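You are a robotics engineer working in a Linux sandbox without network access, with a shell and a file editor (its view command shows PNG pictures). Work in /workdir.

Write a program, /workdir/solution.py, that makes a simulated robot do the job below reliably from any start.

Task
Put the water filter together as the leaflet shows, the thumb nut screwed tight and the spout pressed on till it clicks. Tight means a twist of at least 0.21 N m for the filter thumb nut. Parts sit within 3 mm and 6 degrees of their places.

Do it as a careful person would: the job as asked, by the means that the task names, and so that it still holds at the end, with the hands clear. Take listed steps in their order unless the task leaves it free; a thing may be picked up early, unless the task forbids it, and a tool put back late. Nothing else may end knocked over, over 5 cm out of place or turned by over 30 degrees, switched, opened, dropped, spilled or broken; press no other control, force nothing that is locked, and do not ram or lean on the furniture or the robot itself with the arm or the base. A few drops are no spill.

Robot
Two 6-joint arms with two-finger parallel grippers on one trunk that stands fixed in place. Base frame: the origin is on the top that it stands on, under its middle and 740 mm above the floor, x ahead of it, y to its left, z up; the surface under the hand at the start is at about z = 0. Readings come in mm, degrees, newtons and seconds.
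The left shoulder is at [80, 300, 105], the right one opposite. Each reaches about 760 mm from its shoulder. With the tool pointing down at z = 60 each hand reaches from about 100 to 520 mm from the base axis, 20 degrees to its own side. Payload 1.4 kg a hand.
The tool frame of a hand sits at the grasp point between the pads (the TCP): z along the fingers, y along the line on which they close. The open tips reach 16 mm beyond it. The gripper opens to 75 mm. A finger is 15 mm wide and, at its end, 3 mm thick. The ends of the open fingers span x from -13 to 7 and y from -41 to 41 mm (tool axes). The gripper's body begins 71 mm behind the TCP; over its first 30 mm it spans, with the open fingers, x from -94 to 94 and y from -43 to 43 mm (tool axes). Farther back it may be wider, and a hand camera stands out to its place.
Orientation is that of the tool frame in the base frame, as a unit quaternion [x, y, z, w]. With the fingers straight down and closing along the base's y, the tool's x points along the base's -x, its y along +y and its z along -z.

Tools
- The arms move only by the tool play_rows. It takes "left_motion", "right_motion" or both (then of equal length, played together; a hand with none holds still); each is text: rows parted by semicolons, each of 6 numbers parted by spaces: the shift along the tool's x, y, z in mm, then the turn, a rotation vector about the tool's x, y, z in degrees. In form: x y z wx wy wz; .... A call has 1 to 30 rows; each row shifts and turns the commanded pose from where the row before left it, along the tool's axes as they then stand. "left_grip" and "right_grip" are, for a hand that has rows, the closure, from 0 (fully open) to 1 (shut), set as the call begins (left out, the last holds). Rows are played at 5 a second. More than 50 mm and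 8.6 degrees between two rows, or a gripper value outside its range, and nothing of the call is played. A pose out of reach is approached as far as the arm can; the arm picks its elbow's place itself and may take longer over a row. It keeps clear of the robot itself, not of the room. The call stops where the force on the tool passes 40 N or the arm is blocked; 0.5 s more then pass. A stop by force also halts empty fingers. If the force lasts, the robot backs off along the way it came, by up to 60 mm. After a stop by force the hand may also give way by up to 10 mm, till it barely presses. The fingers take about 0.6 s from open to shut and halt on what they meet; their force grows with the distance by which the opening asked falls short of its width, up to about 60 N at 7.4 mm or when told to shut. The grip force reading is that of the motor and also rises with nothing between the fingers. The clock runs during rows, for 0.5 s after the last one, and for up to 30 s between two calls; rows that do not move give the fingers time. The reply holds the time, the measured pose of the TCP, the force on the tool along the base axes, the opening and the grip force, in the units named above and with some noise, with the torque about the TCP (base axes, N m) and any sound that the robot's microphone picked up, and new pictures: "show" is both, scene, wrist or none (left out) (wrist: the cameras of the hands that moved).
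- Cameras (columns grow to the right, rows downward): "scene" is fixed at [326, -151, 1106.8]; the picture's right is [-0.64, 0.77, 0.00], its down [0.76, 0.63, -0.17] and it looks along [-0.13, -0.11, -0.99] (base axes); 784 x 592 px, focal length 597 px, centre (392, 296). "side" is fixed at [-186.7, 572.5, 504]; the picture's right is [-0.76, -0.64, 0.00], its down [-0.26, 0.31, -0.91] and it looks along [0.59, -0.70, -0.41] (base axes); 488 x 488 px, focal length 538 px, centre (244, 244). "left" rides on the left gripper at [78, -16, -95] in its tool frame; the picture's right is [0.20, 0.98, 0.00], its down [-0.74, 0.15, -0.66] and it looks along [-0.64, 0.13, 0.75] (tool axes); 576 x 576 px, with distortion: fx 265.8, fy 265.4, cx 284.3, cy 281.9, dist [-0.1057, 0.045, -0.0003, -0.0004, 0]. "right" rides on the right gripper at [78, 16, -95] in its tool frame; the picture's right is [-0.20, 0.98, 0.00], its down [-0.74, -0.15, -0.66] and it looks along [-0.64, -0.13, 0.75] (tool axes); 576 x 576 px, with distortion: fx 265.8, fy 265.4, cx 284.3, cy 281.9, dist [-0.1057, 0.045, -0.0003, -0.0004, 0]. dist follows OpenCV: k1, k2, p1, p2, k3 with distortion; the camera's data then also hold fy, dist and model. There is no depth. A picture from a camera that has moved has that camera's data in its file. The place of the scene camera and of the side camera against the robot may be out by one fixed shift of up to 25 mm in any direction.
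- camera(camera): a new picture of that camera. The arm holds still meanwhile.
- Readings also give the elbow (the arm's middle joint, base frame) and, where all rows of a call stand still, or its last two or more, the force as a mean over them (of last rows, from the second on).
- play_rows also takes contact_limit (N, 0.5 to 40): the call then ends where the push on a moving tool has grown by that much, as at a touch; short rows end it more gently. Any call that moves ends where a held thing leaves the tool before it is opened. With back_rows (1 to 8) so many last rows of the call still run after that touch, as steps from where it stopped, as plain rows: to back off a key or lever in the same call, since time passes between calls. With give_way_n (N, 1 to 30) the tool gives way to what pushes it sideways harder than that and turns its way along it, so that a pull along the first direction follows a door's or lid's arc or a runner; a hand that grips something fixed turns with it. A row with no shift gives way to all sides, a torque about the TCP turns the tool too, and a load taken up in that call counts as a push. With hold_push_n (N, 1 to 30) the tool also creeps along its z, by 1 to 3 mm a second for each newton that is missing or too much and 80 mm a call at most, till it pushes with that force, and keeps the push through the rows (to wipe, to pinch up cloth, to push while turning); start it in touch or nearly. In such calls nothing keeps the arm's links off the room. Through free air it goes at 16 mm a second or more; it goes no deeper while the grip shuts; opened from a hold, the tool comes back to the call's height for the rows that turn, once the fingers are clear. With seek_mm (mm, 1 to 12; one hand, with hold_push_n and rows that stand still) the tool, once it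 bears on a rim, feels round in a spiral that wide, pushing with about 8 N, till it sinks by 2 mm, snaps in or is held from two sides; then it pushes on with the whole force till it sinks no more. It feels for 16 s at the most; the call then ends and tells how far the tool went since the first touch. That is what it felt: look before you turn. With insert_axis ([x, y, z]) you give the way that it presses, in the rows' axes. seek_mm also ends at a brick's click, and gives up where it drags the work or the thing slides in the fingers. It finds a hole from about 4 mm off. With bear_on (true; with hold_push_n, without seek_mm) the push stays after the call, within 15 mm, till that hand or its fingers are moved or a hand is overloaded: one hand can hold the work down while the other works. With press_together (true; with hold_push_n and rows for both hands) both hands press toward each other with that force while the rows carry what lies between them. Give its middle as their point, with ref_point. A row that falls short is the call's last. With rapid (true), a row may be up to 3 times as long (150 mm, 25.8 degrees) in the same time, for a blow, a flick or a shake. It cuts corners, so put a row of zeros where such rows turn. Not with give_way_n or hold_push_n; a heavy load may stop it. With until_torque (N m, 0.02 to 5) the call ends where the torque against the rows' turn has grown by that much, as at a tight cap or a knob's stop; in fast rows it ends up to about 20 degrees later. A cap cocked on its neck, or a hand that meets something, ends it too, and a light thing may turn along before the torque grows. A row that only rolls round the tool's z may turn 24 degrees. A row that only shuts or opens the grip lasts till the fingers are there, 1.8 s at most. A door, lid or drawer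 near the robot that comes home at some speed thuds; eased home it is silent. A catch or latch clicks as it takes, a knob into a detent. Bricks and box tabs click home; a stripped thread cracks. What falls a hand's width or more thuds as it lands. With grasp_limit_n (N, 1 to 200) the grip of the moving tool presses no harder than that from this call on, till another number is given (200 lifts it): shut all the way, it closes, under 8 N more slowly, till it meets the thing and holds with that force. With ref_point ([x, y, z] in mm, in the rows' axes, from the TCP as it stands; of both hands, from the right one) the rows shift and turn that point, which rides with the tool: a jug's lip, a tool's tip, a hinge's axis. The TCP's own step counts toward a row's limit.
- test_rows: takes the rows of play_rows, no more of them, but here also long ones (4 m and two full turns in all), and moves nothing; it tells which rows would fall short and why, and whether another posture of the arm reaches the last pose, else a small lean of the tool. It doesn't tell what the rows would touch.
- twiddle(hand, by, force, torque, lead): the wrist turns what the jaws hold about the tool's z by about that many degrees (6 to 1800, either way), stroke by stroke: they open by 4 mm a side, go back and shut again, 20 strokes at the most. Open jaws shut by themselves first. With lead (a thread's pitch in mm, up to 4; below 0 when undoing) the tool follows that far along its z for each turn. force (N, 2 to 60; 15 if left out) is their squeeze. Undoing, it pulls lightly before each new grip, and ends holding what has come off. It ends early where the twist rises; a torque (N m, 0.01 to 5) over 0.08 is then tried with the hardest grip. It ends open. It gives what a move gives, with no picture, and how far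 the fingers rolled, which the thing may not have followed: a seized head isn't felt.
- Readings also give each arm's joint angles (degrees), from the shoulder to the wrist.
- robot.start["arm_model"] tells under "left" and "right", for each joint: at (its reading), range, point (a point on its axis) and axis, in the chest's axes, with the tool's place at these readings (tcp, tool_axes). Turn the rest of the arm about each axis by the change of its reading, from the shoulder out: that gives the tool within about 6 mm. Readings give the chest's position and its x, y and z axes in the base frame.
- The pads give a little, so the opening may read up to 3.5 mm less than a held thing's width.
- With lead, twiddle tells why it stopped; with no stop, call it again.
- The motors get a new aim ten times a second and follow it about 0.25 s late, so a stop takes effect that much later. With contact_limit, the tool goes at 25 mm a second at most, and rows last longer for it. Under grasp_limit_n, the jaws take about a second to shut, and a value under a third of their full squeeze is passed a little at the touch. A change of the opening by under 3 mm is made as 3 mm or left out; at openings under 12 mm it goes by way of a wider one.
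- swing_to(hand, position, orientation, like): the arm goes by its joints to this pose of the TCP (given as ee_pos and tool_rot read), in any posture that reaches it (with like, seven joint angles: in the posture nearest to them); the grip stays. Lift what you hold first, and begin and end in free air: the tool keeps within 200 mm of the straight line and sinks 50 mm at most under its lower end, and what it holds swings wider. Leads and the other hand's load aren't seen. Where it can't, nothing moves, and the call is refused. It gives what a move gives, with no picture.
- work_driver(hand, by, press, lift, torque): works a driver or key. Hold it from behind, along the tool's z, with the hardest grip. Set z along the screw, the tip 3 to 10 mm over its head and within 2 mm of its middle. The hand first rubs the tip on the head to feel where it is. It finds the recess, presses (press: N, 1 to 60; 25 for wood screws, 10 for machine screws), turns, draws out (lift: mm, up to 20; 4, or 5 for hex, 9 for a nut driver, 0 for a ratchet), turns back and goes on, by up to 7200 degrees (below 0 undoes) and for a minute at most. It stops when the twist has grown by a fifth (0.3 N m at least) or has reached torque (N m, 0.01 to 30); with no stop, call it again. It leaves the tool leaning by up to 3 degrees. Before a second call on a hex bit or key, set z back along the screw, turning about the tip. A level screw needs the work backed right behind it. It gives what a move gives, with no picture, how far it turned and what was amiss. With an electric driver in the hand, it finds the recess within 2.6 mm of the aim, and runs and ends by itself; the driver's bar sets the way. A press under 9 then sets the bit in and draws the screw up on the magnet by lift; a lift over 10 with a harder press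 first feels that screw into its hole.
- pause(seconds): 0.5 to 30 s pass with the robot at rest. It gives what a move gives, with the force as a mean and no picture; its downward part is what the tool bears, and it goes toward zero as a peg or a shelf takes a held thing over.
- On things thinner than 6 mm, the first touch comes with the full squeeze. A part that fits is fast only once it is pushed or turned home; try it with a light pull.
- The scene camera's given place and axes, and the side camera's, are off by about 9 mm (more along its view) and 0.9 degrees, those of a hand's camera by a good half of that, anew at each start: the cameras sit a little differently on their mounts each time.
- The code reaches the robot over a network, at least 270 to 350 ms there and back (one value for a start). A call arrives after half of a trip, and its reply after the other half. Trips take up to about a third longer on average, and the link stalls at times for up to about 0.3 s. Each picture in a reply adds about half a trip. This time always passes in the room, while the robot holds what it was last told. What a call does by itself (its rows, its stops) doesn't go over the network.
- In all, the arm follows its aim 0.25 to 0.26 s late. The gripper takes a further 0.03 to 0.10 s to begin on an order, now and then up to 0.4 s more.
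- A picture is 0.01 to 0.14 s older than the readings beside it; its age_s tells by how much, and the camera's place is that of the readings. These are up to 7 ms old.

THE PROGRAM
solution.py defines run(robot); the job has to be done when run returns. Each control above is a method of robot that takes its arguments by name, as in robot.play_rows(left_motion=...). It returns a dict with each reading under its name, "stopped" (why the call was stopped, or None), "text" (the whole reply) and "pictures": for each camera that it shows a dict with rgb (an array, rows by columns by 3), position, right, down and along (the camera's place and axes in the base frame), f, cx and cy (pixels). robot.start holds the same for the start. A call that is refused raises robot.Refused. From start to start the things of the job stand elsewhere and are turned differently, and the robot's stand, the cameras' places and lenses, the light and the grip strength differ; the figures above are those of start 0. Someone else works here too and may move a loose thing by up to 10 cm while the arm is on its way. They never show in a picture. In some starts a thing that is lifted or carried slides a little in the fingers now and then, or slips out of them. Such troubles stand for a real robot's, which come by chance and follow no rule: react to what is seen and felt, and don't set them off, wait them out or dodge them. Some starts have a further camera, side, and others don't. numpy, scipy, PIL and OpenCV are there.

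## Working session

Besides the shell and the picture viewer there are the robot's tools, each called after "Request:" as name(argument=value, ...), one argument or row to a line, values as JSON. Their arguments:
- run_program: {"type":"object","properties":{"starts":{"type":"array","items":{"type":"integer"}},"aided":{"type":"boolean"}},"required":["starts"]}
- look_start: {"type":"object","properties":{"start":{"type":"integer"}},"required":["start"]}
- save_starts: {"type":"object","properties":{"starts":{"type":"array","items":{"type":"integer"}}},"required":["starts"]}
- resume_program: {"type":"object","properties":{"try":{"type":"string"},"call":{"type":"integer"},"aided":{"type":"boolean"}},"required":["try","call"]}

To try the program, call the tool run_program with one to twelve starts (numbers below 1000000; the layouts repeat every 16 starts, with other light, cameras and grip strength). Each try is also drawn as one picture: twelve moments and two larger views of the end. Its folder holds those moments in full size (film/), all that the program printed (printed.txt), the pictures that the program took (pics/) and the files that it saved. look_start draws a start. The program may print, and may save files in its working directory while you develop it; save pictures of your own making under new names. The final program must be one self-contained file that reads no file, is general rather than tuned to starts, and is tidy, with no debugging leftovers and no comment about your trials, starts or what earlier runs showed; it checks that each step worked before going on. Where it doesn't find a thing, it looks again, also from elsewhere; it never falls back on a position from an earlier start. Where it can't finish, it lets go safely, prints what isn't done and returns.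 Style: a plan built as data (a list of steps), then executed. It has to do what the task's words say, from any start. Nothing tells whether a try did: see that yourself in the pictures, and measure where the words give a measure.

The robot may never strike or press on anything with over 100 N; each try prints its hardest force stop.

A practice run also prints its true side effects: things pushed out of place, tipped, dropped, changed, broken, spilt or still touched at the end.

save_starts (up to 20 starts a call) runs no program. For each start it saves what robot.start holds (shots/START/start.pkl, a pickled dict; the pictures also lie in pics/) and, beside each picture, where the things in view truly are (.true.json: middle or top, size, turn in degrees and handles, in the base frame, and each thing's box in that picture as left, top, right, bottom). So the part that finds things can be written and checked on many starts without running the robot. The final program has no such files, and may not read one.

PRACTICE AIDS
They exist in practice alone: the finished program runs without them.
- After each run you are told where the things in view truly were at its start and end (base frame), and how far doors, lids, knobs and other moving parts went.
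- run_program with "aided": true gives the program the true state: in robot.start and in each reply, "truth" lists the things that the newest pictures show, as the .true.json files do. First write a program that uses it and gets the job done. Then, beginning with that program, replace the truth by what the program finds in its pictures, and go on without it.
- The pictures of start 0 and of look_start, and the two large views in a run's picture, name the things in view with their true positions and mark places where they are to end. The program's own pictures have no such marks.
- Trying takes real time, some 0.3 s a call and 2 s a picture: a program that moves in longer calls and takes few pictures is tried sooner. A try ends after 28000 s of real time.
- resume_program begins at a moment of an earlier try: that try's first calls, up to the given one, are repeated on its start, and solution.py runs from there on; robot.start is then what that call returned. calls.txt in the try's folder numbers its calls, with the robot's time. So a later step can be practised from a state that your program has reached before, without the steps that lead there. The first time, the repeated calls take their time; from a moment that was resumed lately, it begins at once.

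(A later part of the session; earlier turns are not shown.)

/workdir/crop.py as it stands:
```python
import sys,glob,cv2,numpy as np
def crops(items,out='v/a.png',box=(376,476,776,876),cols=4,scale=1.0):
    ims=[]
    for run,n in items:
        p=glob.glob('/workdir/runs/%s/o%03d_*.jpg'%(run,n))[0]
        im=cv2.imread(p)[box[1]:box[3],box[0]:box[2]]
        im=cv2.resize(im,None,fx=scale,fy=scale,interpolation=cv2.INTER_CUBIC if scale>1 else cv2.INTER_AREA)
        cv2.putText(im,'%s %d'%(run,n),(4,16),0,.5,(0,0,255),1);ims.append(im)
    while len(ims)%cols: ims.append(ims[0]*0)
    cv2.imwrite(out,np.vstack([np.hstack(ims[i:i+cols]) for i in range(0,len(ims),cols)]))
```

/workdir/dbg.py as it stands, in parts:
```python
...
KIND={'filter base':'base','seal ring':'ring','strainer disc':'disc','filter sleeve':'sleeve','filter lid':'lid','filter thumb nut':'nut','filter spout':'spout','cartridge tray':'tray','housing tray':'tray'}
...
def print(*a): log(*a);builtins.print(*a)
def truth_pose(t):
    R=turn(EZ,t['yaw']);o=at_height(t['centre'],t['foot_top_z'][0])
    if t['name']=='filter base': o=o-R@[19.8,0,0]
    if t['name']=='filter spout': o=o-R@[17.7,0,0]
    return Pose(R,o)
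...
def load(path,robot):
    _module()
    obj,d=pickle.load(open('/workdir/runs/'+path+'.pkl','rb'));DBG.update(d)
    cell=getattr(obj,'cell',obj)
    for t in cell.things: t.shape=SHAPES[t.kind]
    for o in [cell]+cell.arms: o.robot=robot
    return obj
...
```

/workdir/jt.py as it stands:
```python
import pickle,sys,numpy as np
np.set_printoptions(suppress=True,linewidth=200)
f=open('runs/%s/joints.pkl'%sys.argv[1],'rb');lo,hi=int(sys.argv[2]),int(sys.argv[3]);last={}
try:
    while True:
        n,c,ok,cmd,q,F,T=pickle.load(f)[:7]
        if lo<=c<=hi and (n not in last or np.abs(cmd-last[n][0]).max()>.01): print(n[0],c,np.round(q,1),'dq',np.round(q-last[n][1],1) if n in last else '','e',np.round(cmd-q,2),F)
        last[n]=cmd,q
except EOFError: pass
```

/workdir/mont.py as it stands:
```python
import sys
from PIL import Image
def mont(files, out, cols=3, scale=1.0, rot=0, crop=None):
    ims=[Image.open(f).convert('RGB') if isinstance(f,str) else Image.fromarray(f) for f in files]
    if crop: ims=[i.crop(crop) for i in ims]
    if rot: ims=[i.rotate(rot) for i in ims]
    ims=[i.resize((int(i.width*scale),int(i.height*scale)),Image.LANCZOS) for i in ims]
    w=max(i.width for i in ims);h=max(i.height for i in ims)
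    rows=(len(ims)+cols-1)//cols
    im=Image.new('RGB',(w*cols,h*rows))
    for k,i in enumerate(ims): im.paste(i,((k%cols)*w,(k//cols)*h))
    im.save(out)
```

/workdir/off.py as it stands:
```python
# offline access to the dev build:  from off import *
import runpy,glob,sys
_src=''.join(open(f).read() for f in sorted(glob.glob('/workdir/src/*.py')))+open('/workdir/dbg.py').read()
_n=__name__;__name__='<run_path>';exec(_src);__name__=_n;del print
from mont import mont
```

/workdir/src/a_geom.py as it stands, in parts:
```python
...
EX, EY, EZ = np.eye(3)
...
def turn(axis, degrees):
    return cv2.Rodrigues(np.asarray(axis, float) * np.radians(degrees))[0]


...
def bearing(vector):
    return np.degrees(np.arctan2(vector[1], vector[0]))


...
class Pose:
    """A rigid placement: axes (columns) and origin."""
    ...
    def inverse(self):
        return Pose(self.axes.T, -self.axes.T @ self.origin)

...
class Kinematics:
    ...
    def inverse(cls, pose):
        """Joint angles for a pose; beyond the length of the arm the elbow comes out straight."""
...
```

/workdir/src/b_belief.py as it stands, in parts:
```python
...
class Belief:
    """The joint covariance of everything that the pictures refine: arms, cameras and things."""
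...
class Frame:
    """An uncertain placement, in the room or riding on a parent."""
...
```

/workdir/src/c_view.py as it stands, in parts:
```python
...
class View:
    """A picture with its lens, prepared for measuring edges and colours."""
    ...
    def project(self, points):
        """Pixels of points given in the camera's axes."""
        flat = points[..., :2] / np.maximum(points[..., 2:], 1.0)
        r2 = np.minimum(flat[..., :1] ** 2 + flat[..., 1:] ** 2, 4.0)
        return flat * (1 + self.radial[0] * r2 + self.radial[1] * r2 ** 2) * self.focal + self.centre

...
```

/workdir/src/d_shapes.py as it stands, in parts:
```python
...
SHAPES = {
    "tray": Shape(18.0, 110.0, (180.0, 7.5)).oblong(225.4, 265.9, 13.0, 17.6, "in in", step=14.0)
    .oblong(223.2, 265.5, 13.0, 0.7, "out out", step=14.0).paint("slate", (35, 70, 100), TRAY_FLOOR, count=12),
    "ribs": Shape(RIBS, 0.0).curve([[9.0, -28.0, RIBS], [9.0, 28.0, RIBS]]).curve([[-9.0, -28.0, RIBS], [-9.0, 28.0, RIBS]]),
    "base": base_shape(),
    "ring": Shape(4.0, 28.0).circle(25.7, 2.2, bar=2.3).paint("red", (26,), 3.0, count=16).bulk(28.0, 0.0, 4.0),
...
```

Request:
run_program(
  starts=[0,4,7],
  aided=true,
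)

```text
start 0: the program ran to its end; ended at 839 s after 315 calls; force stops 0; side effects: none; picture: runs/026_start0/film.png
truly, at the start (base frame, mm): filter base middle [348.0, -243.0, 82.0], turned -57.0 degrees; seal ring middle [220.0, 124.0, 15.0], turned -89.0 degrees; strainer disc middle [260.0, -472.0, 17.0], turned -90.0 degrees; carbon cartridge middle [380.0, -540.0, 21.0], turned -90.0 degrees; strainer disc middle [260.0, -540.0, 17.0], turned -90.0 degrees; resin cartridge middle [380.0, -608.0, 21.0], turned -90.0 degrees; strainer disc middle [260.0, -608.0, 17.0], turned -90.0 degrees; mineral cartridge middle [380.0, -472.0, 21.0], turned -90.0 degrees; filter sleeve middle [380.0, 127.0, 64.0], turned -89.0 degrees; filter lid middle [296.0, 70.0, 14.0], turned -89.0 degrees; filter thumb nut middle [222.0, 14.0, 16.0], turned -89.0 degrees; filter spout middle [360.0, 12.0, 66.0], turned -179.0 degrees; cartridge tray middle [330.0, -540.0, 9.0], turned -90.0 degrees; small washing tub middle [315.0, -780.0, 45.0], turned -90.0 degrees; small yellow t-shirt middle [326.0, -788.0, 36.0], its own corners (two of the hem, then the upper outer ends) [[301.0, -836.0, 5.0], [309.0, -768.0, 5.0], [294.0, -704.0, 5.0], [367.0, -833.0, 5.0]], the middle of its top edge [344.0, -728.0, 40.0], 19% lying open; housing tray middle [296.0, 70.0, 10.0], turned -89.0 degrees
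truly, at the end (base frame, mm): filter base middle [340.0, -247.0, 82.0], turned -60.0 degrees; seal ring middle [330.0, -230.0, 24.0], turned -147.0 degrees; strainer disc middle [329.0, -230.0, 25.0], turned -27.0 degrees; carbon cartridge middle [330.0, -230.0, 44.0], turned -30.0 degrees; strainer disc middle [330.0, -230.0, 62.0], turned -30.0 degrees; resin cartridge middle [330.0, -230.0, 81.0], turned -30.0 degrees; strainer disc middle [330.0, -230.0, 99.0], turned -30.0 degrees; mineral cartridge middle [330.0, -230.0, 118.0], turned -59.0 degrees; filter sleeve middle [330.0, -230.0, 84.0], turned -134.0 degrees; filter lid middle [296.0, 70.0, 14.0], turned -89.0 degrees; filter thumb nut middle [222.0, 14.0, 16.0], turned -89.0 degrees; filter spout middle [355.0, 12.0, 65.0], turned -176.0 degrees; cartridge tray middle [330.0, -540.0, 9.0], turned -90.0 degrees; housing tray middle [296.0, 70.0, 10.0], turned -89.0 degrees; small washing tub middle [315.0, -780.0, 45.0], turned -90.0 degrees; small yellow t-shirt middle [326.0, -788.0, 36.0], its own corners (two of the hem, then the upper outer ends) [[301.0, -836.0, 5.0], [309.0, -768.0, 5.0], [294.0, -704.0, 5.0], [367.0, -833.0, 5.0]], the middle of its top edge [344.0, -728.0, 40.0], 19% lying open
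fit the sleeve: the sleeve has turned in the fingers
fit the sleeve: the sleeve catches on its way down
fit the sleeve: the sleeve catches on its way down
fit the sleeve: the sleeve catches on its way down
fit the sleeve: the sleeve catches on its way down
fit the sleeve: the sleeve has turned in the fingers
STOPPED 8 Trouble('it went wrong 6 times')

start 4: the program ran to its end; ended at 606 s after 240 calls; force stops 0; side effects: none; picture: runs/026_start4/film.png
truly, at the start (base frame, mm): filter base middle [285.0, -258.0, 82.0], turned -4.0 degrees; seal ring middle [138.0, 109.0, 15.0], turned -73.0 degrees; strainer disc middle [210.0, -472.0, 17.0], turned -90.0 degrees; carbon cartridge middle [330.0, -540.0, 21.0], turned -90.0 degrees; strainer disc middle [210.0, -540.0, 17.0], turned -90.0 degrees; resin cartridge middle [330.0, -608.0, 21.0], turned -90.0 degrees; strainer disc middle [210.0, -608.0, 17.0], turned -90.0 degrees; mineral cartridge middle [330.0, -472.0, 21.0], turned -90.0 degrees; filter sleeve middle [291.0, 156.0, 64.0], turned -73.0 degrees; filter lid middle [225.0, 79.0, 14.0], turned -73.0 degrees; filter thumb nut middle [170.0, 4.0, 16.0], turned -73.0 degrees; filter spout middle [303.0, 40.0, 66.0], turned -163.0 degrees; filter leaflet middle [535.0, -339.0, 133.0], turned -88.0 degrees; housing tray middle [225.0, 79.0, 10.0], turned -73.0 degrees; cartridge tray middle [280.0, -540.0, 9.0], turned -90.0 degrees
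truly, at the end (base frame, mm): filter base middle [285.0, -258.0, 82.0], turned -4.0 degrees; seal ring middle [265.0, -256.0, 24.0], turned -132.0 degrees; strainer disc middle [265.0, -256.0, 25.0], turned -30.0 degrees; carbon cartridge middle [265.0, -256.0, 44.0], turned -38.0 degrees; strainer disc middle [265.0, -256.0, 62.0], turned -20.0 degrees; resin cartridge middle [265.0, -256.0, 81.0], turned -27.0 degrees; strainer disc middle [265.0, -256.0, 99.0], turned -19.0 degrees; mineral cartridge middle [264.0, -256.0, 118.0], turned -42.0 degrees; filter sleeve middle [286.0, 137.0, 64.0], turned -71.0 degrees; filter lid middle [225.0, 79.0, 14.0], turned -73.0 degrees; filter thumb nut middle [170.0, 4.0, 16.0], turned -73.0 degrees; filter spout middle [299.0, 39.0, 65.0], turned -163.0 degrees; cartridge tray middle [280.0, -540.0, 9.0], turned -90.0 degrees; orange flannel middle [-20.0, 652.0, 234.0], its own corners [[-24.0, 789.0, 144.0], [-30.0, 525.0, 144.0], [-19.0, 525.0, 149.0], [-11.0, 782.0, 149.0]], 8% lying open; housing tray middle [225.0, 79.0, 10.0], turned -73.0 degrees; small washing tub middle [265.0, -780.0, 45.0], turned -90.0 degrees
fit the sleeve: the base does not show under the sleeve
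fit the sleeve: the base does not show under the sleeve
fit the sleeve: the base does not show under the sleeve
fit the sleeve: the base does not show under the sleeve
fit the sleeve: the base does not show under the sleeve
fit the sleeve: the base does not show under the sleeve
STOPPED 8 Trouble('it went wrong 6 times')

start 7: the program ran to its end; ended at 1043 s after 390 calls; force stops 0; side effects: none; picture: runs/026_start7/film.png
truly, at the start (base frame, mm): filter base middle [266.0, 103.0, 82.0], turned 78.0 degrees; seal ring middle [243.0, 445.0, 15.0], turned -96.0 degrees; strainer disc middle [260.0, -172.0, 17.0], turned -90.0 degrees; carbon cartridge middle [380.0, -240.0, 21.0], turned -90.0 degrees; strainer disc middle [260.0, -240.0, 17.0], turned -90.0 degrees; resin cartridge middle [380.0, -308.0, 21.0], turned -90.0 degrees; strainer disc middle [260.0, -308.0, 17.0], turned -90.0 degrees; mineral cartridge middle [380.0, -172.0, 21.0], turned -90.0 degrees; filter sleeve middle [402.0, 427.0, 64.0], turned -96.0 degrees; filter lid middle [311.0, 382.0, 14.0], turned -96.0 degrees; filter thumb nut middle [230.0, 335.0, 16.0], turned -96.0 degrees; filter spout middle [366.0, 315.0, 66.0], turned 174.0 degrees; cartridge tray middle [330.0, -240.0, 9.0], turned -90.0 degrees; housing tray middle [311.0, 382.0, 10.0], turned -96.0 degrees; small yellow t-shirt middle [326.0, -488.0, 36.0], its own corners (two of the hem, then the upper outer ends) [[301.0, -536.0, 5.0], [309.0, -468.0, 5.0], [294.0, -404.0, 5.0], [367.0, -533.0, 5.0]], the middle of its top edge [344.0, -428.0, 40.0], 19% lying open; small washing tub middle [315.0, -480.0, 45.0], turned -90.0 degrees
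truly, at the end (base frame, mm): filter base middle [266.0, 103.0, 82.0], turned 77.0 degrees; seal ring middle [261.0, 83.0, 24.0], turned 163.0 degrees; strainer disc middle [261.0, 84.0, 26.0], turned -69.0 degrees; carbon cartridge middle [261.0, 84.0, 44.0], turned -41.0 degrees; strainer disc middle [261.0, 84.0, 62.0], turned -68.0 degrees; resin cartridge middle [261.0, 83.0, 81.0], turned -20.0 degrees; strainer disc middle [261.0, 84.0, 99.0], turned -8.0 degrees; mineral cartridge middle [261.0, 83.0, 118.0], turned -50.0 degrees; filter sleeve middle [261.0, 84.0, 84.0], turned -168.0 degrees; filter lid middle [261.0, 83.0, 144.0], turned -162.0 degrees; filter thumb nut middle [261.0, 84.0, 162.0], turned 126.0 degrees; filter spout middle [333.0, 386.0, 13.0], turned -174.0 degrees; housing tray middle [311.0, 382.0, 10.0], turned -96.0 degrees; small yellow t-shirt middle [326.0, -488.0, 36.0], its own corners (two of the hem, then the upper outer ends) [[301.0, -536.0, 5.0], [309.0, -468.0, 5.0], [294.0, -404.0, 5.0], [367.0, -533.0, 5.0]], the middle of its top edge [344.0, -428.0, 40.0], 19% lying open; small washing tub middle [315.0, -480.0, 45.0], turned -90.0 degrees; cartridge tray middle [330.0, -240.0, 9.0], turned -90.0 degrees
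set the spout on its nipple: the spout has turned in the fingers
set the spout on its nipple: the spout is not where it was
STOPPED 13 Trouble('the spout is nowhere to be seen')
```

```bash
cd /workdir && awk '/== step 8/,0' runs/026_start0/log.txt | cut -c1-150 | head -50; echo ------; awk '/== step 8/,0' runs/026_start4/log.txt | cut -c1-150 | head -22
```

```text
== step 8 fit the sleeve call 168 t 435 cpu 27
   choose sleeve right [-15.9 -16.  -16.  -16.    1.2   7.5   7.    6.5]
   look 56 c170 r jump [ 0.7 -0.5  0.1 -0.  -0.  -0. ] tr7 sl8
   look 57 c172 r jump [ 0.3 -0.1 -0.   0.  -0.  -0. ] tr7 sl7
   at [-0.1  0.1  3.2 -0.8  1.1 -0.2]
   gap 55.4
   look 58 c178 r jump [ 0.3  0.2  0.7  0.1 -0.1 -0.1] tr8 SL5
   slid? 0.45 False 0.5083627975815965 [-3.   0.  -4.5  0.   0.   0. ]
   in hand [-5.6 -0.6 -0.4  0.1 -1.8 -0.4] [0.3 0.1]
   look 59 c180 r jump [ 0.3 -0.7 -0.2 -0.1  0.  -0.2] tr8 tr9 ba8 re7 mi9 di8 ca9 sl6 sp9
   to 172.0 c181 [ -2.8   0.  171.2] sd [0.6 0.4 0.5] tilt [ 0.3 -0.1] F [ 2.3 -0.5  3.5]
   look 60 c182 r jump [ 0.1 -0.  -0.2 -0.   0.  -0. ] tr8 ba9 re8 mi9 di9 di9 ca9 SL5 sp8
   slid? 0.55 True 0.6439418638175446 [ 2.4 -0.6 -4.7  0.7  3.9 -0.5]
   to settled c184 [ -1.2  -0.  168.8] sd [0.6 0.4 0.5] tilt [0.2 0.7] F [-0.   1.  -0.8]
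   to 155.0 c185 [ -0.3  -0.1 154.2] sd [0.6 0.4 0.5] tilt [1.2 0.7] F [1.4 1.  1.7]
   look 61 c186 r jump [-0.1  0.1 -0.1  0.   0.   0. ] tr9 ba9 re8 mi8 di8 di10 ca9 sl6 sp8
   to 124.0 c187 [  0.1   0.3 124.1] sd [0.6 0.3 0.5] tilt [-0.1  0.4] F [ 1.6 -0.   2.8]
   to 27.0 c188 [ 3.1 -0.  33.2] sd [0.8 0.4 0.5] tilt [-1.4  0.5] F [ 2.  -0.4  2.4]
   to 39.22030298339093 c189 [ 3.8 -0.5 40.3] sd [0.7 0.4 0.6] tilt [-2.7  0.6] F [ 2.6  0.4 -1.7]
   look 62 c190 r jump [ 0.  -0.2 -0.2 -0.   0.  -0.1] tr8 ba8 re8 mi9 ri6 di9 di9 di6 ca8 sl5 sp9
   to 27.0 c191 [ 2.4 -0.6 33.1] sd [0.5 0.3 0.3] tilt [0.7 0.6] F [-4.2 -1.8  2.7]
   to 39.040757222986976 c192 [ 0.1 -0.5 39.4] sd [0.5 0.4 0.3] tilt [-0.2  0.5] F [ 1.6  0.2 -1.6]
   look 63 c193 r jump [-0.1  0.2 -0.2  0.   0.   0.1] tr9 ba8 re9 mi9 ri6 di10 di9 di6 ca8 sl6 sp9
   to 27.0 c194 [ 2.9 -0.7 32.5] sd [0.6 0.3 0.4] tilt [0.6 0.7] F [-0.   0.3  6. ]
   to 38.50387569205334 c195 [ 0.2 -0.3 39.4] sd [0.6 0.3 0.4] tilt [-0.3  0.5] F [ 3.4 -0.3 -2.1]
   look 64 c196 r jump [ 0.1 -0.   0.1 -0.  -0.   0. ] tr9 ba8 re8 mi8 RI5 di10 di10 di7 ca8 sl6 sp9
   to 27.0 c197 [ 1.9 -0.1 31.8] sd [0.6 0.3 0.3] tilt [1.3 0.4] F [ 0.  -1.1  4.7]
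   to 37.81886156898876 c198 [-0.5 -0.1 36.3] sd [0.6 0.3 0.4] tilt [0.5 0.4] F [ 2.2 -0.8 -1.5]
   look 65 c199 r jump [-0. -0.  0.  0.  0. -0.] tr9 ba7 re9 mi9 ri7 di10 di10 di6 ca7 sl6 sp9
   to 27.0 c200 [ 2.4  1.2 31.4] sd [0.7 0.3 0.5] tilt [-0.8 -0.5] F [1.7 0.7 2.9]
   to 37.366285728369 c201 [ 1.3  0.6 35.1] sd [0.7 0.3 0.5] tilt [-1.5 -0.3] F [ 4.3  0.1 -1.3]
   look 66 c202 r jump [ 0.2 -0.7  0.1 -0.2 -0.1 -0. ] tr9 ba7 re9 mi9 RI3 di10 di9 DI5 ca7 SL5 sp8
   slid? 0.39 False 0.412545365894023 [ 4.5 -0.   1.5  0.  -0.   0.1]
   to 27.0 c203 [ 1.7 -0.1 31.6] sd [2.1 0.6 0.6] tilt [-0.8 -0.2] F [-2.1  2.   1.7]
   to 37.569551115921215 c204 [ 1.7 -0.3 36.6] sd [2.1 0.7 0.6] tilt [-1.8 -0.1] F [ 4.1  0.1 -1.2]
   look 67 c205 r jump [-0.1 -0.1 -0.   0.1 -0.1  0. ] tr9 ba7 re9 mi10 RI5 di10 di10 di5 ca8 sl6 sp8
fit the sleeve: the sleeve has turned in the fingers
   choose sleeve right [-15.9 -15.9 -15.9 -15.9   1.1   7.5   7.    6.5]
   look 68 c212 r jump [-1.1 -0.4 -0.1  0.   0.  -0.1] tr10 sl8
   look 69 c214 r jump [-0.  -0.1 -0.2 -0.  -0.  -0. ] tr9 sl7
   at [ 0.4  0.5 -0.9 -1.1  1.  -1.1]
   gap 55.2
   look 70 c218 r jump [ 0.2  0.3  0.5  0.1 -0.1 -0. ] tr7 SL5
   slid? 0.51 True 0.5997759577178956 [-0.5 -0.3 -2.1 -1.3  5.5  1.3]
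   in hand [-5.4 -0.4 -4.4 -1.8  3.8  0.3] [5.3 3.6]
   look 71 c220 r jump [ 0.  -0.5 -0.4 -0.1  0.1 -0.1] tr9 ba9 re8 mi9 di10 SL5 SP5
   slid? 0.46 True 0.7494900320629857 [ 0.   1.4 10.7 -0.7  2.9  0. ]
   to 172.0 c221 [ -2.4   0.6 171.6] sd [0.6 0.3 0.5] tilt [ 0.4 -0.7] F [2.1 0.7 3.2]
   look 72 c222 r jump [ 0.  -0.2 -0.  -0.   0.  -0. ] tr9 re9 mi8 di10 sl7 SP5
   to settled c225 [ -2.    0.5 169.7] sd [0.5 0.4 0.4] tilt [ 0.9 -0.6] F [ 0.7  0.4 -0.9]
------
== step 8 fit the sleeve call 174 t 462 cpu 35
   choose sleeve right [-17.2 -17.2 -17.2 -17.2  -1.1   6.5   7.    6.5]
   look 59 c176 r jump [ 0.3  0.2 -1.  -0.1  0.  -0. ] sl8
   look 60 c178 r jump [-0.1 -0.  -0.7 -0.1  0.1  0. ] tr9 sl8
   at [ 1.  -0.4  0.6  0.9 -0.7  2.3]
   gap 55.7
   look 61 c184 r jump [-0.2 -0.1 -0.1 -0.1  0.1  0.1] tr10 sl6
   in hand [-3.  -2.2  2.4  1.4 -2.9  2.3] [-0.7 -2.7]
   look 62 c186 r jump [-0.1 -0.1 -0.1  0.   0.  -0.1] sl6 sp6 mi8
   look 63 c188 r jump [ 0.1 -0.4  0.1 -0.1 -0.  -0.1] sl6 tr10 mi8
   look 64 c190 r jump [-0.1 -0.  -0.2  0.   0.1 -0. ] sl7 tr10 mi8
   look 65 c192 r jump [ 0.   0.3  0.1  0.  -0.   0. ] sl6 SP5 mi7
fit the sleeve: the base does not show under the sleeve
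   look 66 c194 r jump [-0.1 -0.  -0.1 -0.   0.  -0. ] sl6 mi8
   look 67 c196 r jump [ 0.3 -0.2  0.2 -0.  -0.1 -0.1] sl6 sp7 tr10 mi8
   look 68 c198 r jump [-0.2  0.3 -0.2  0.   0.1  0.1] sl6 sp6 mi8
   look 69 c200 r jump [ 0.3 -0.4  0.1 -0.  -0.1 -0.2] SL5 sp7 tr10 mi8
   slid? 0.52 True 0.6224692234032713 [ 1.5  0.2  4.4  0.5 12.1 -0.5]
fit the sleeve: the base does not show under the sleeve
   look 70 c203 r jump [-0.   0.3  0.1  0.1 -0.   0.1] sl6 mi8
   look 71 c205 r jump [ 0.1  0.3  0.4  0.1 -0.1  0.1] sl8 mi9
   look 72 c207 r jump [ 0.2 -0.5  0.2 -0.1 -0.1 -0.1] sl8 mi9
```

```bash
cd /workdir && awk '/== step 8/,/== step 11/' runs/026_start7/log.txt | cut -c1-130 | head -70; awk '/== step 11/,0' runs/026_start7/log.txt | grep -v "^   look" | cut -c1-150 | awk 'NR<10 || NR>30' | head -50
```

```text
== step 8 fit the sleeve call 172 t 461 cpu 29
   choose sleeve left [  1.6   7.5   7.    6.5 -16.9 -16.9 -16.8 -16.9]
   look 56 c176 l jump [ 0.5 -0.2 -0.1  0.   0.  -0.1] tr9 sl8
   look 57 c178 l jump [ 0.4 -0.3  0.3 -0.  -0.1 -0. ] tr9 sl7
   at [-0.7 -0.4 -0.6  0.5 -0.7 -0.8]
   gap 55.7
   look 58 c182 l jump [ 0.1  0.   0.1  0.  -0.  -0. ] tr10 sl9
   in hand [-5.   0.8 -1.3 -0.8 -1.1 -0.7] [-0.8 -1. ]
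   look 59 c184 l jump [ 0.  -0.1 -0.1  0.   0.  -0. ] mi9 re9 di9 sl8
   to 172.0 c185 [ -3.6   0.  169.8] sd [0.7 0.4 0.6] tilt [ 0.7 -0.3] F [ 3.  -0.8  2.7]
   look 60 c186 l jump [-0.1 -0.2 -0.  -0.   0.  -0. ] mi8 re8 di9 ca10 sl7
   to settled c187 [ -0.6  -0.4 169.1] sd [0.5 0.4 0.5] tilt [ 0.9 -0.2] F [-1.5 -0.4 -1.8]
   to 155.0 c188 [ -0.7  -0.3 154. ] sd [0.6 0.4 0.5] tilt [ 0.1 -0.2] F [3.2 0.1 2.4]
   look 61 c189 l jump [ 0.  -0.1  0.  -0.  -0.  -0. ] mi8 re8 di8 di9 ca10 sl7
   to 124.0 c190 [ -1.1  -0.7 123.4] sd [0.6 0.3 0.5] tilt [ 0.3 -0.1] F [4.  0.3 2.9]
   to 27.0 c191 [-1.5 -0.5 26.3] sd [0.8 0.4 0.6] tilt [0.3 0. ] F [0.1 0.1 2.9]
   look 62 c194 l jump [ 0.2  0.1  0.1 -0.  -0.   0. ] mi8 re8 di8 di8 ca7 sl8
   seat True 0.84 [ 0.5  2.4 25.5]
saved p8 at call 194
== step 9 fit the lid call 194 t 518 cpu 31
   choose lid left [  5.7   7.5   7.    6.5 -16.9 -16.9 -16.9 -16.9]
   look 63 c196 l jump [ 0.2  0.2  0.2  0.  -0.1  0. ] tr9 li10 sp9
   look 64 c198 l jump [-0.4  0.7 -0.1  0.1  0.   0.2] tr10 li10 sp9
   at [ 1.3  0.6  1.2 -1.1  2.1  2. ]
   gap 57.8
   look 65 c203 l jump [ 0.1 -0.6 -0.1 -0.1 -0.  -0.1] tr10 li9 sp8
   in hand [ 0.1  0.   1.   0.2 -3.   2.1] [ 0.  -0.1]
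   look 66 c205 l jump [ 0.2  0.2 -0.   0.  -0.   0.1] ba9 mi9 re8 li10 ri7 di9 di7 di6 ca6 sl8
   to 172.0 c206 [ -0.6  -0.  171.1] sd [0.6 0.3 0.5] tilt [0.9 0.7] F [1.5 0.7 1.9]
   look 67 c207 l jump [ 0.  -0.1  0.  -0.  -0.   0. ] ba8 mi8 re8 li10 ri7 di9 di8 di6 CA5 sl8
   to 155.0 c208 [  0.7  -0.  154.3] sd [0.6 0.3 0.5] tilt [1.5 0.7] F [2.6 0.4 2. ]
   look 68 c209 l jump [-0.2  0.1 -0.1  0.   0.1  0. ] ba8 mi8 re8 li9 ri7 di9 di9 di7 CA5 sl8
   to 137.0 c210 [  0.2   0.  138.7] sd [0.6 0.3 0.5] tilt [-0.3  0.7] F [ 3.1 -0.1  3.7]
   look 69 c213 l jump [-0.1 -0.  -0.   0.1  0.1 -0. ] ba8 re8 li10 ri7 di10 di7 DI5 ca7 sl9
   seat True 0.95 [ -0.1   0.1 135.7]
saved p9 at call 213
== step 10 set the thumb nut on the rod call 213 t 563 cpu 34
   choose nut left [  3.    6.6   6.1   5.1 -16.9 -16.9 -16.8 -16.9]
   look 70 c215 l jump [ 0.3 -0.1  0.1  0.  -0.  -0.1] tr9 nu8 sp7
   look 71 c217 l jump [ 0.   0.1  0.1  0.  -0.  -0. ] tr10 nu8 sp8
   at [ 1.1  0.   0.7  0.1 -0.3  0. ]
   gap 30.4
   look 72 c221 l jump [ 0.   0.4  0.   0.1 -0.   0.1] tr10 nu9 sp7
   in hand [-0.2 -0.  -0.1 -0.3 -1.  -0.1] [-0.6 -1. ]
   look 73 c223 l jump [ 0.3  0.2 -0.1  0.  -0.   0.1] ba8 mi8 re7 li10 ri7 di9 di8 di6 ca7 nu9 sl8
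   to 172.0 c224 [  0.5   0.1 173.4] sd [0.7 0.3 0.5] tilt [0.3 0.7] F [1.5 0.3 2.8]
   look 74 c225 l jump [-0.2 -0.  -0.  -0.   0.   0. ] ba8 mi10 re8 li9 ri7 di10 di8 di6 ca6 nu9 sl9
   to settled c226 [ -0.4  -0.2 170.4] sd [0.6 0.3 0.4] tilt [0.6 0.7] F [0.6 1.4 2.7]
   to 157.3 c227 [ -1.1  -0.6 163.1] sd [0.7 0.3 0.5] tilt [0.7 0.6] F [1.2 1.2 9.1]
   to 169.10427517018738 c228 [ -1.1  -0.1 167. ] sd [0.7 0.4 0.5] tilt [-0.2  0.6] F [ 1.8 -0.5  0. ]
   look 75 c229 l jump [ 0.2  0.1 -0.   0.  -0.   0. ] ba8 mi9 re8 li10 ri7 di9 di9 di7 ca6 nu9 sl8
   to 157.3 c230 [  1.2  -0.  158.5] sd [0.7 0.3 0.5] tilt [-0.4  0.6] F [ 1.8 -0.6  4.9]
   look 76 c231 l jump [ 0.2  0.1  0.1  0.  -0.   0. ] ba8 mi8 re8 li10 ri8 di9 di9 di7 ca6 nu9 sl8
   to 158.3 c232 [  1.2   0.2 158.7] sd [0.6 0.3 0.4] tilt [-1.   0.4] F [-0.6 -0.7 -1.2]
   look 77 c235 l jump [-0.  -0.1 -0.2  0.1  0.1  0. ] ba8 re8 li9 ri6 di9 di7 di6 ca6 nu8 sl9
   seat True 0.80 [ -0.   -0.1 159.3]
saved p10 at call 235
== step 11 run the thumb nut down call 235 t 613 cpu 37
== step 11 run the thumb nut down call 235 t 613 cpu 37
   sweep left 17.0 68.0 -64.0
   at [-0.2  0.6  0.4  0.7 -0.3 -9.5]
   nut True [  0.1   0.  159.2] miss 0.9 base [259.5  79.9] 77.0
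   wind -64 T 0.09 F [-4.2  1.1  0. ] gap 31.4 off [  0.1   0.7 170.8]
   nut True [  0.1   0.  158.8] miss 1.6 base [259.1  79.9] 77.0
   wind -64 T 0.08 F [-3.   1.8  0.7] gap 30.2 off [ -0.7   1.  170.6]
   nut True [  0.1   0.  158.6] miss 1.0 base [259.4  79.9] 77.0
   wind -64 T 0.08 F [-4.1  2.2  1.1] gap 31.4 off [ -0.1   0.8 169.8]
   wind -64 T 0.10 F [-3.3  1.6 -0.1] gap 30.2 off [ -0.9   1.2 165.4]
   nut True [  0.5   0.  153.1] miss 1.4 base [259.4  79.7] 77.0
   wind -64 T 0.11 F [-3.3  2.  -0.2] gap 31.5 off [ -0.3   1.  163.4]
   nut True [  0.6   0.1 152.5] miss 1.4 base [259.4  79.9] 77.0
   wind -64 T 0.10 F [-3.6  2.3  0.5] gap 31.0 off [ -1.1   1.1 162.6]
   nut True [  0.6   0.1 152.1] miss 1.3 base [259.3  79.9] 77.0
   wind -64 T 0.30 F [-4.5  0.6  0.2] gap 30.2 off [ -4.9   1.7 162.5]
saved p11 at call 314
== step 12 screw the thumb nut tight call 314 t 841 cpu 47
   nut True [  0.6   0.1 151.7] miss 0.7 base [260.3  80.3] 77.2
   wind 51 T 0.25 F [ 1.4 -3.2  9.8] gap 30.7 off [ -0.2   0.8 162.3]
   wind 39 T 0.29 F [ 1.1 -5.2  9.6] gap 30.1 off [ -0.8  -0.9 161.9]
   wind 27 T 0.41 F [ 2.7 -2.7  9.8] gap 30.1 off [ -1.4  -0.7 162. ]
   wind 28 T 0.17 F [-2.9  4.7  0.5] gap 30.1 off [ -1.   -1.2 162.5]
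saved p12 at call 323
== step 13 set the spout on its nipple call 323 t 860 cpu 47
   choose spout left [-53.2   7.3 -54.1   6.4 -54.9   5.5 -55.7   4.4 -16.8 -16.9 -18.3 -16.9 -22.5 -16.9 -27.5 -16.9]
   at [-0.2 -0.1  0.2  0.   0.5 -1. ]
   gap 6.9
   in hand [-14.3   6.7   4.2  -3.1  -8.6   0.1] [-8.5 -1.7]
   slid? 0.44 True 0.6678720649982892 [-16.5   0.6   1.3   0.2 -10.7  -2. ]
set the spout on its nipple: the spout has turned in the fingers
   choose spout left [-53.5   7.3 -54.3   6.4 -55.1   5.5 -55.9   4.4 -16.8 -16.9 -18.3 -16.9 -22.5 -16.9 -27.5 -16.9]
set the spout on its nipple: the spout is not where it was
STOPPED 13 Trouble('the spout is nowhere to be seen')
saved fail at call 388
```

```bash
cd /workdir && cat > t9.py <<'EOF'
from off import *
def errs(run,kind,lo,hi):
    for n in range(lo,hi+1):
        pic,ax,o,op,things,truth=pickle.load(open('runs/%s/v%03d.pkl'%(run,n),'rb'))
        base=[Pose(a,p) for k,a,p,_ in things if k=='base'][0];tb=truth_pose([t for t in truth if t['name']=='filter base'][0])
        for k,a,p,fd in things:
            if k==kind:
                t=min([t for t in truth if KIND.get(t['name'],t['name'])==k],key=lambda t:np.linalg.norm(np.array(t['centre'])-p))
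                mid=p+a[:,2]*SHAPES[k].height/2+a[:,0]*17.7*(k=='spout')-base.origin;tm=np.array(t['centre'])-tb.origin
                R=turn(EZ,bearing(p-o)).T
                print(n,int(fd),'z %.0f'%p[2],'err',np.round(R@(mid-tm),1),'true',np.round(R@tm,1),'tilt',np.round(R[:2,:2]@np.degrees(a[:2,2]),1),'true tilt',t.get('tilt'),t['foot_top_z'])
errs(sys.argv[1],sys.argv[2],int(sys.argv[3]),int(sys.argv[4]))
EOF
python3 t9.py 026_start0 sleeve 56 67; python3 t9.py 026_start7 sleeve 56 62; python3 t9.py 026_start4 sleeve 59 65; awk '/== step 13/,0' runs/026_start7/log.txt | cut -c1-130 | head -12
python3 -c "
from crop import *
crops([('026_start0',58),('026_start0',60),('026_start0',63),('026_start4',63)],box=(276,276,876,876),cols=2,scale=.95)"
```

```text
56 1 z 5 err [ 1.  -0.4 -0.9] true [273.4 228.   64. ] tilt [-0.2 -0.2] true tilt 0 [6.0, 122.0]
57 1 z 6 err [ 0.9 -0.5 -0.7] true [276.7 223.9  64. ] tilt [-0.2 -0.2] true tilt 0 [6.0, 122.0]
58 0 z 47 err [ 1.8 -0.5  0.2] true [272.6 225.5 104. ] tilt [ 0.3 -0.1] true tilt 1 [46.0, 163.0]
59 1 z 186 err [ 1.8 -0.8  4.6] true [ -0.5  -2.6 239. ] tilt [ 0.9 -2. ] true tilt 1 [181.0, 298.0]
60 0 z 172 err [ 1.7 -1.4  4. ] true [ -4.1   1.  225. ] tilt [ 0.3 -0. ] true tilt 3 [165.0, 285.0]
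61 1 z 154 err [ 1.2 -0.6  5.7] true [ -0.    1.4 206. ] tilt [-0.4  0.4] true tilt 3 [146.0, 265.0]
62 1 z 41 err [ 1.  -0.5  5.9] true [-1.1  0.6 92. ] tilt [-0.4  0.6] true tilt 3 [32.0, 151.0]
63 1 z 40 err [ 1.2 -0.5  6.3] true [-2.1  0.7 91. ] tilt [2.2 0.7] true tilt 2 [32.0, 150.0]
64 1 z 39 err [ 1.2 -0.7  5.4] true [-2.1  0.7 91. ] tilt [2.5 0.9] true tilt 2 [32.0, 151.0]
65 1 z 37 err [ 0.5 -0.1  4.9] true [-2.5  0.6 89. ] tilt [4.9 0.3] true tilt 2 [30.0, 149.0]
66 0 z 36 err [ 2.3 -0.1  5.1] true [-2.3 -0.3 88. ] tilt [-1.5 -0.3] true tilt 2 [29.0, 148.0]
67 1 z 36 err [1.  0.1 3.9] true [-2.3 -0.3 90. ] tilt [2.3 0.4] true tilt 2 [31.0, 149.0]
56 1 z 6 err [-0.2 -2.8 -0.1] true [273.4 250.6  64. ] tilt [-0.  0.] true tilt 0 [6.0, 122.0]
57 1 z 6 err [-0.1 -2.8 -0.2] true [278.6 244.8  64. ] tilt [-0.1 -0. ] true tilt 0 [6.0, 122.0]
58 1 z 51 err [ 2.4 -2.4  1.8] true [271.8 249.3 107. ] tilt [-1.2 -0.6] true tilt 1 [49.0, 166.0]
59 1 z 184 err [-0.8  0.6  1.8] true [ -1.7  -2.4 240. ] tilt [1.8 0.3] true tilt 2 [181.0, 300.0]
60 1 z 170 err [-0.4  0.9  0.6] true [ -2.4  -1.7 227. ] tilt [1.1 0.1] true tilt 1 [168.0, 285.0]
61 1 z 154 err [-0.1  0.5  1. ] true [ -0.2  -1.1 211. ] tilt [ 0.2 -0.1] true tilt 0 [153.0, 270.0]
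62 1 z 26 err [-2.3  0.2 -0.5] true [-0.2 -1.1 84. ] tilt [-0.2 -0.2] true tilt 0 [26.0, 142.0]
59 1 z 7 err [-1.9 -0.6  1.8] true [363.9 196.3  64. ] tilt [ 0.  -0.1] true tilt 0 [6.0, 122.0]
60 1 z 7 err [-3. -1.  1.] true [361.1 201.2  64. ] tilt [ 0.2 -0.2] true tilt 0 [6.0, 122.0]
61 1 z 50 err [-0.8 -4.9  2.8] true [358.2 198.2 105. ] tilt [-2.7 -0.9] true tilt 1 [47.0, 164.0]
62 1 z 184 err [ 0.  -4.3  2.8] true [  0.3   6.6 239. ] tilt [-0.1 -0.2] true tilt 4 [179.0, 300.0]
63 1 z 184 err [ 0.8 -3.4  3.1] true [ -0.1   2.6 239. ] tilt [-0.1  0.1] true tilt 4 [179.0, 300.0]
64 1 z 183 err [ 0.3 -3.8  2.6] true [  0.9   1.6 239. ] tilt [-0.1  0.2] true tilt 4 [178.0, 299.0]
65 1 z 183 err [ 0.  -3.9  2.5] true [  0.2   5.6 239. ] tilt [ 0.1 -0. ] true tilt 4 [178.0, 299.0]
== step 13 set the spout on its nipple call 323 t 860 cpu 47
   choose spout left [-53.2   7.3 -54.1   6.4 -54.9   5.5 -55.7   4.4 -16.8 -16.9 -18.3 -16.9 -22.5 -16.9 -27.5 -16.9]
   look 98 c325 l jump [ 0.2 -0.4 -0.6 -0.1  0.  -0. ] tr9 sp5
   look 99 c327 l jump [-0.1 -0.1  0.1  0.  -0.  -0. ] tr10 sp7
   at [-0.2 -0.1  0.2  0.   0.5 -1. ]
   gap 6.9
   look 100 c332 l jump [-0.  -0.2 -0.  -0.   0.1  0.1] tr9 sp7
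   in hand [-14.3   6.7   4.2  -3.1  -8.6   0.1] [-8.5 -1.7]
   look 101 c334 l jump [ 0.9  0.8 -0.   0.1 -0.1  0.3] ba8 mi9 re8 li9 ri8 di9 di7 di6 ca7 nu8 SL4 SP5
   slid? 0.44 True 0.6678720649982892 [-16.5   0.6   1.3   0.2 -10.7  -2. ]
set the spout on its nipple: the spout has turned in the fingers
   choose spout left [-53.5   7.3 -54.3   6.4 -55.1   5.5 -55.9   4.4 -16.8 -16.9 -18.3 -16.9 -22.5 -16.9 -27.5 -16.9]
```

View /workdir/v/a.png

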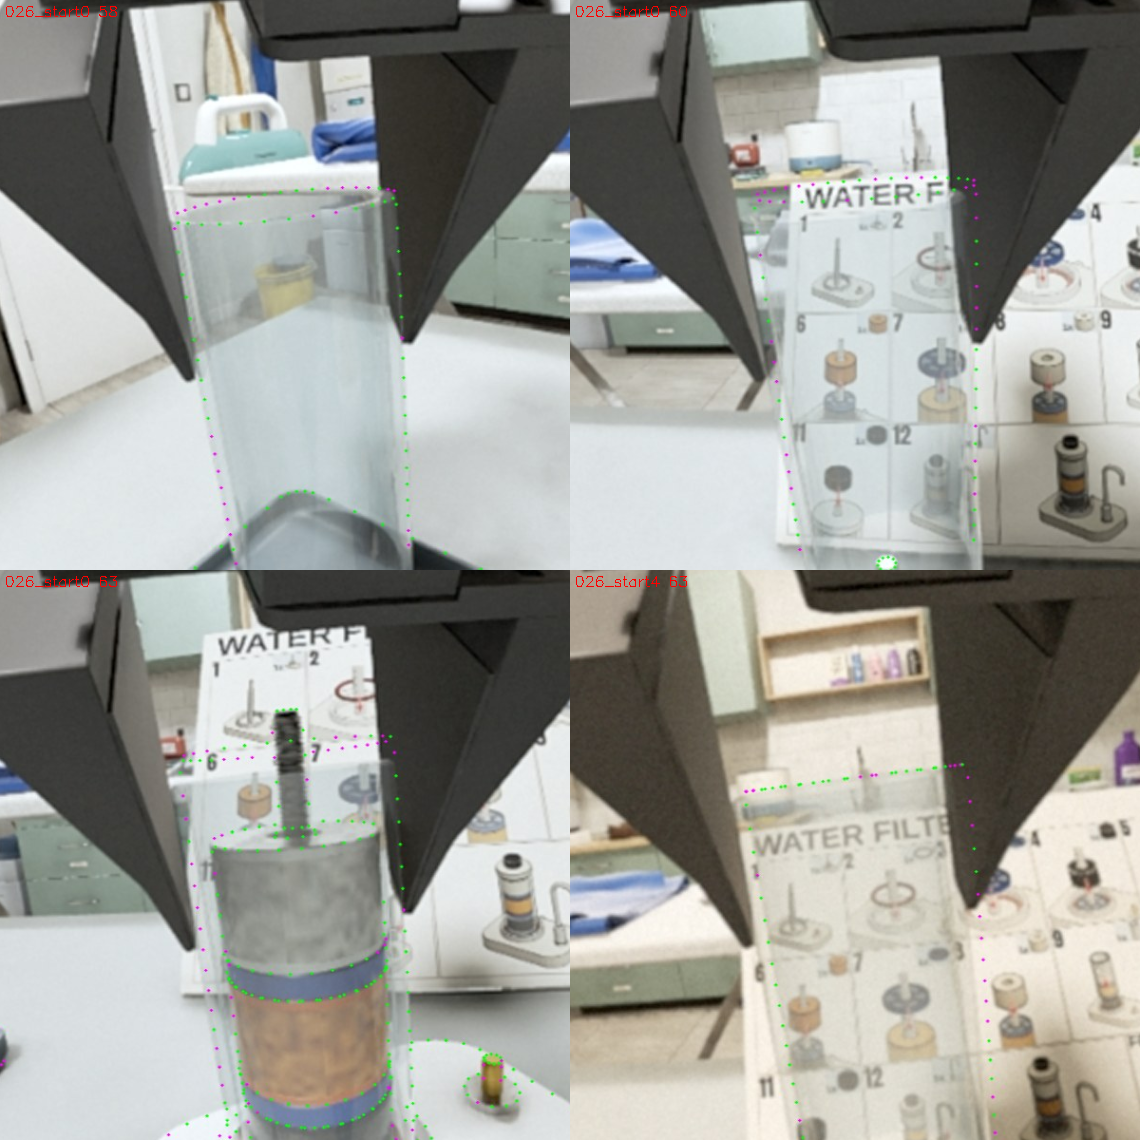

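```bash
cd /workdir && python3 t9.py 026_start7 spout 98 102; python3 -c "
from crop import *
crops([('026_start7',99),('026_start7',100),('026_start7',101),('026_start7',102)],box=(326,376,826,976),cols=4,scale=.8)"; python3 jt.py 026_start7 325 340 | cut -c1-150; ls runs/019_start0 runs/020_start0 runs/021_start0 | head -30 | tr '\n' ' '
```

```text
98 1 z 6 err [ 0.6 -3.6  0.4] true [104.5 231.4  66. ] tilt [-0.5  0.1] true tilt 3 [4.0, 127.0]
99 1 z 7 err [ 0.5 -3.8  0.5] true [106.1 230.6  66. ] tilt [-0.5  0.2] true tilt 3 [4.0, 127.0]
100 1 z 50 err [ 6.8 -1.3 -2.1] true [110.4 228.6 109. ] tilt [-8.6 -1.4] true tilt 3 [47.0, 170.0]
101 0 z 59 err [ 6.8  3.  -2.8] true [-67.4  60.1 122. ] tilt [ 0.2 -0.1] true tilt 7 [59.0, 185.0]
102 0 z 7 err [ 30.7 -74.2  53.5] true [ 78.8 300.5  13. ] tilt [-0.5  0.2] true tilt 93 [1.0, 25.0]
l 325 [ 1.9  6.  85.7 72.  -0.7 -9.4] dq [ 0.  -0.1  0.1 -0.1 -0.  -0. ] e [ 0.15  0.72  0.85 -1.11 -0.85 -0.53] [ 0.5 -0.8  2.5]
l 326 [ 1.8  4.1 94.9 63.9 -0.3 -8.9] dq [-0.  -1.9  9.3 -8.1  0.4  0.6] e [-0.34 -1.87  1.57 -1.62  1.51  1.06] [ 3.9 -0.3  2.9]
l 327 [ 1.8  4.1 94.9 63.9 -0.3 -8.9] dq [0. 0. 0. 0. 0. 0.] e [-0.34 -1.87  1.57 -1.63  1.51  1.06] [4.1 0.7 1.3]
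l 328 [  1.7   4.3 103.2  55.6  -0.5  -9.5] dq [-0.1  0.2  8.3 -8.3 -0.2 -0.7] e [-0.25  0.77  1.   -0.94  0.4  -0.64] [ 0.2 -0.5  2.5]
l 329 [  1.7   4.2 103.   56.4  -0.5 -10. ] dq [-0.  -0.2 -0.2  0.8 -0.  -0.4] e [-0.37 -0.23 -1.12  1.45  0.25 -0.74] [-1.3 -0.4 -2.3]
l 331 [  1.9   4.8  92.5  66.4  -0.7 -10.1] dq [  0.    0.6 -10.4  10.    0.   -0. ] e [-0.42  0.65 -1.23  1.68  0.21  0.24] [-4.7 -0.1 -2.5]
l 333 [-33.1   0.3  94.1  79.3  -4.4 -21.4] dq [-35.   -4.6   1.7  12.7  -3.8 -11.4] e [-0.68 -1.03  0.37  1.41 -0.89 -0.53] [ 3.5 -1.8  0.9]
l 335 [  0.7  17.6  75.9  82.9  -0.2 -11.4] dq [ 33.8  17.3 -18.2   3.6   4.3  10. ] e [ 0.13  1.34 -1.44  1.57  1.33  1.14] [-5.6 -0.8 -3.9]
l 336 [  0.6  22.8  80.2  79.1  -0.1 -11.1] dq [-0.1  5.2  4.3 -3.8  0.   0.3] e [ 0.39  1.21  0.72 -0.73  0.2   0.88] [-0.9 -0.5  2.1]
l 338 [  0.8   8.8  72.1  82.1  -0.2 -10.9] dq [  0.  -14.1  -8.2   3.1  -0.    0. ] e [-0.34 -1.67  0.23 -1.43  0.23  0.25] [2.1 0.1 0.6]
l 339 [ 1.6  5.1 85.2 71.9 -0.2 -8.8] dq [  0.9  -3.7  13.2 -10.2   0.    2.2] e [ 0.27 -1.64  0.92 -1.09  0.22  0.85] [ 3.2 -0.4  2.2]
runs/019_start0: calls.txt film film.png o074_r.jpg o075_r.jpg o076_r.jpg o077_r.jpg o078_r.jpg o079_r.jpg o080_r.jpg o081_r.jpg o082_r.jpg o083_r.jpg o084_r.jpg o085_r.jpg o086_r.jpg o087_r.jpg o088_r.jpg o089_r.jpg o090_r.jpg o091_r.jpg pics printed.txt solution.py t0.pkl t1.pkl t10.pkl t11.pkl t12.pkl 
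```

View /workdir/v/a.png

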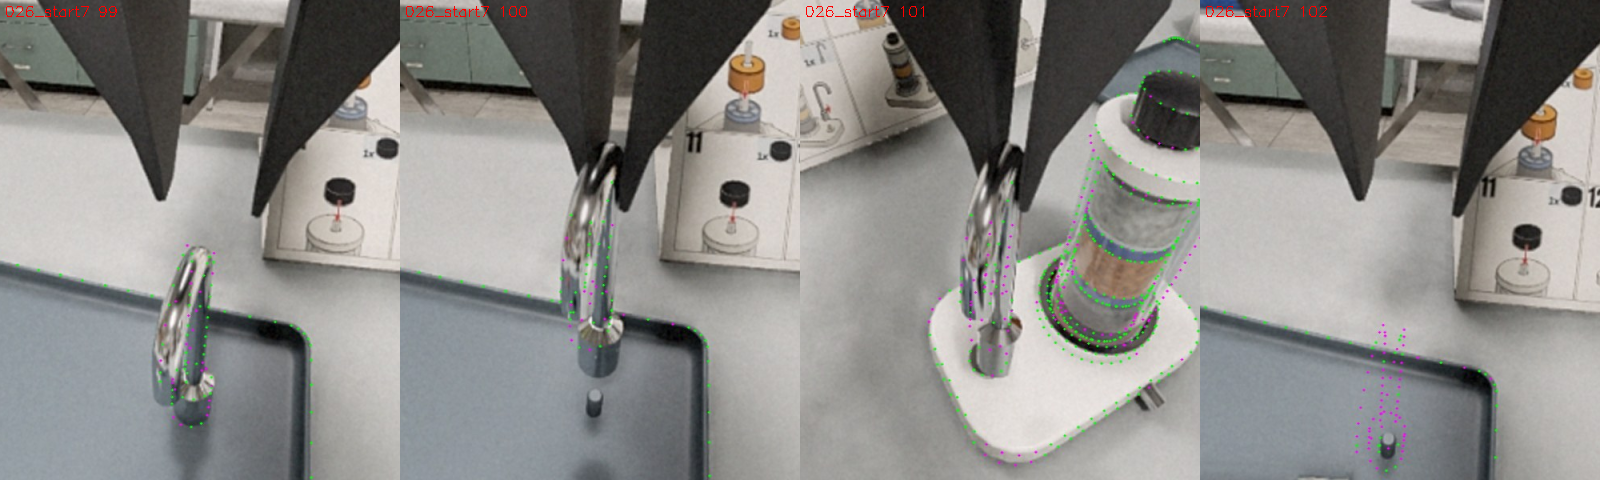

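```bash
cd /workdir && cat > t10.py <<'EOF'
from off import *
ims=[]
for run,n in (('026_start7',99),('026_start7',100),('026_start7',101),('026_start7',76),('026_start7',71)):
    pic,ax,o,op,things,truth=pickle.load(open('runs/%s/v%03d.pkl'%(run,n),'rb'))
    v=View(pic,Frame(Belief(),Pose(ax,o),np.zeros(6)))
    p=[Pose(a,p) for k,a,p,_ in things if k=='spout'][0] if n!=76 else Pose(None,[Pose(a,p) for k,a,p,_ in things if k=='base'][0]([72,0,0]))
    c=v.project(v.eye.inverse()(p([10,0,55.]))).astype(int)
    im=cv2.getRectSubPix(pic['rgb'],(80,170),(float(c[0]),float(c[1])))[::-1,::-1,::-1];ims.append(cv2.resize(im,None,fx=4,fy=4,interpolation=cv2.INTER_CUBIC))
    if n==100: print([t for t in truth if 'spout' in t['name']])
cv2.imwrite('v/a.png',np.hstack(ims))
EOF
python3 t10.py; for r in 017 018 019 020 021; do echo $r $(ls runs/${r}_start0/v*.pkl 2>/dev/null | wc -l) $(ls runs/${r}_start0/pics | wc -l); done; grep -n -i "spout" x9.py | head -12 | cut -c1-220
```

```text
[{'name': 'filter spout', 'centre': [364.0, 316.0, 109.0], 'size': [53.0, 17.0, 120.0], 'yaw': 172.0, 'tilt': 3, 'foot_top_z': [47.0, 170.0]}]
017 6 14
018 6 14
019 18 38
020 8 16
021 3 8
8:        print(tag,'c%d'%DBG['calls'],p.origin-[72,0,0],'tilt',np.degrees(p.axes[:2,2]),'yaw %.1f'%bearing(p.axes[:,0]),'F',arm.force,'T',arm.torque.round(2).tolist(),[(t['centre'],t['yaw'],t.get('tilt'),t['foot_top_z']
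```

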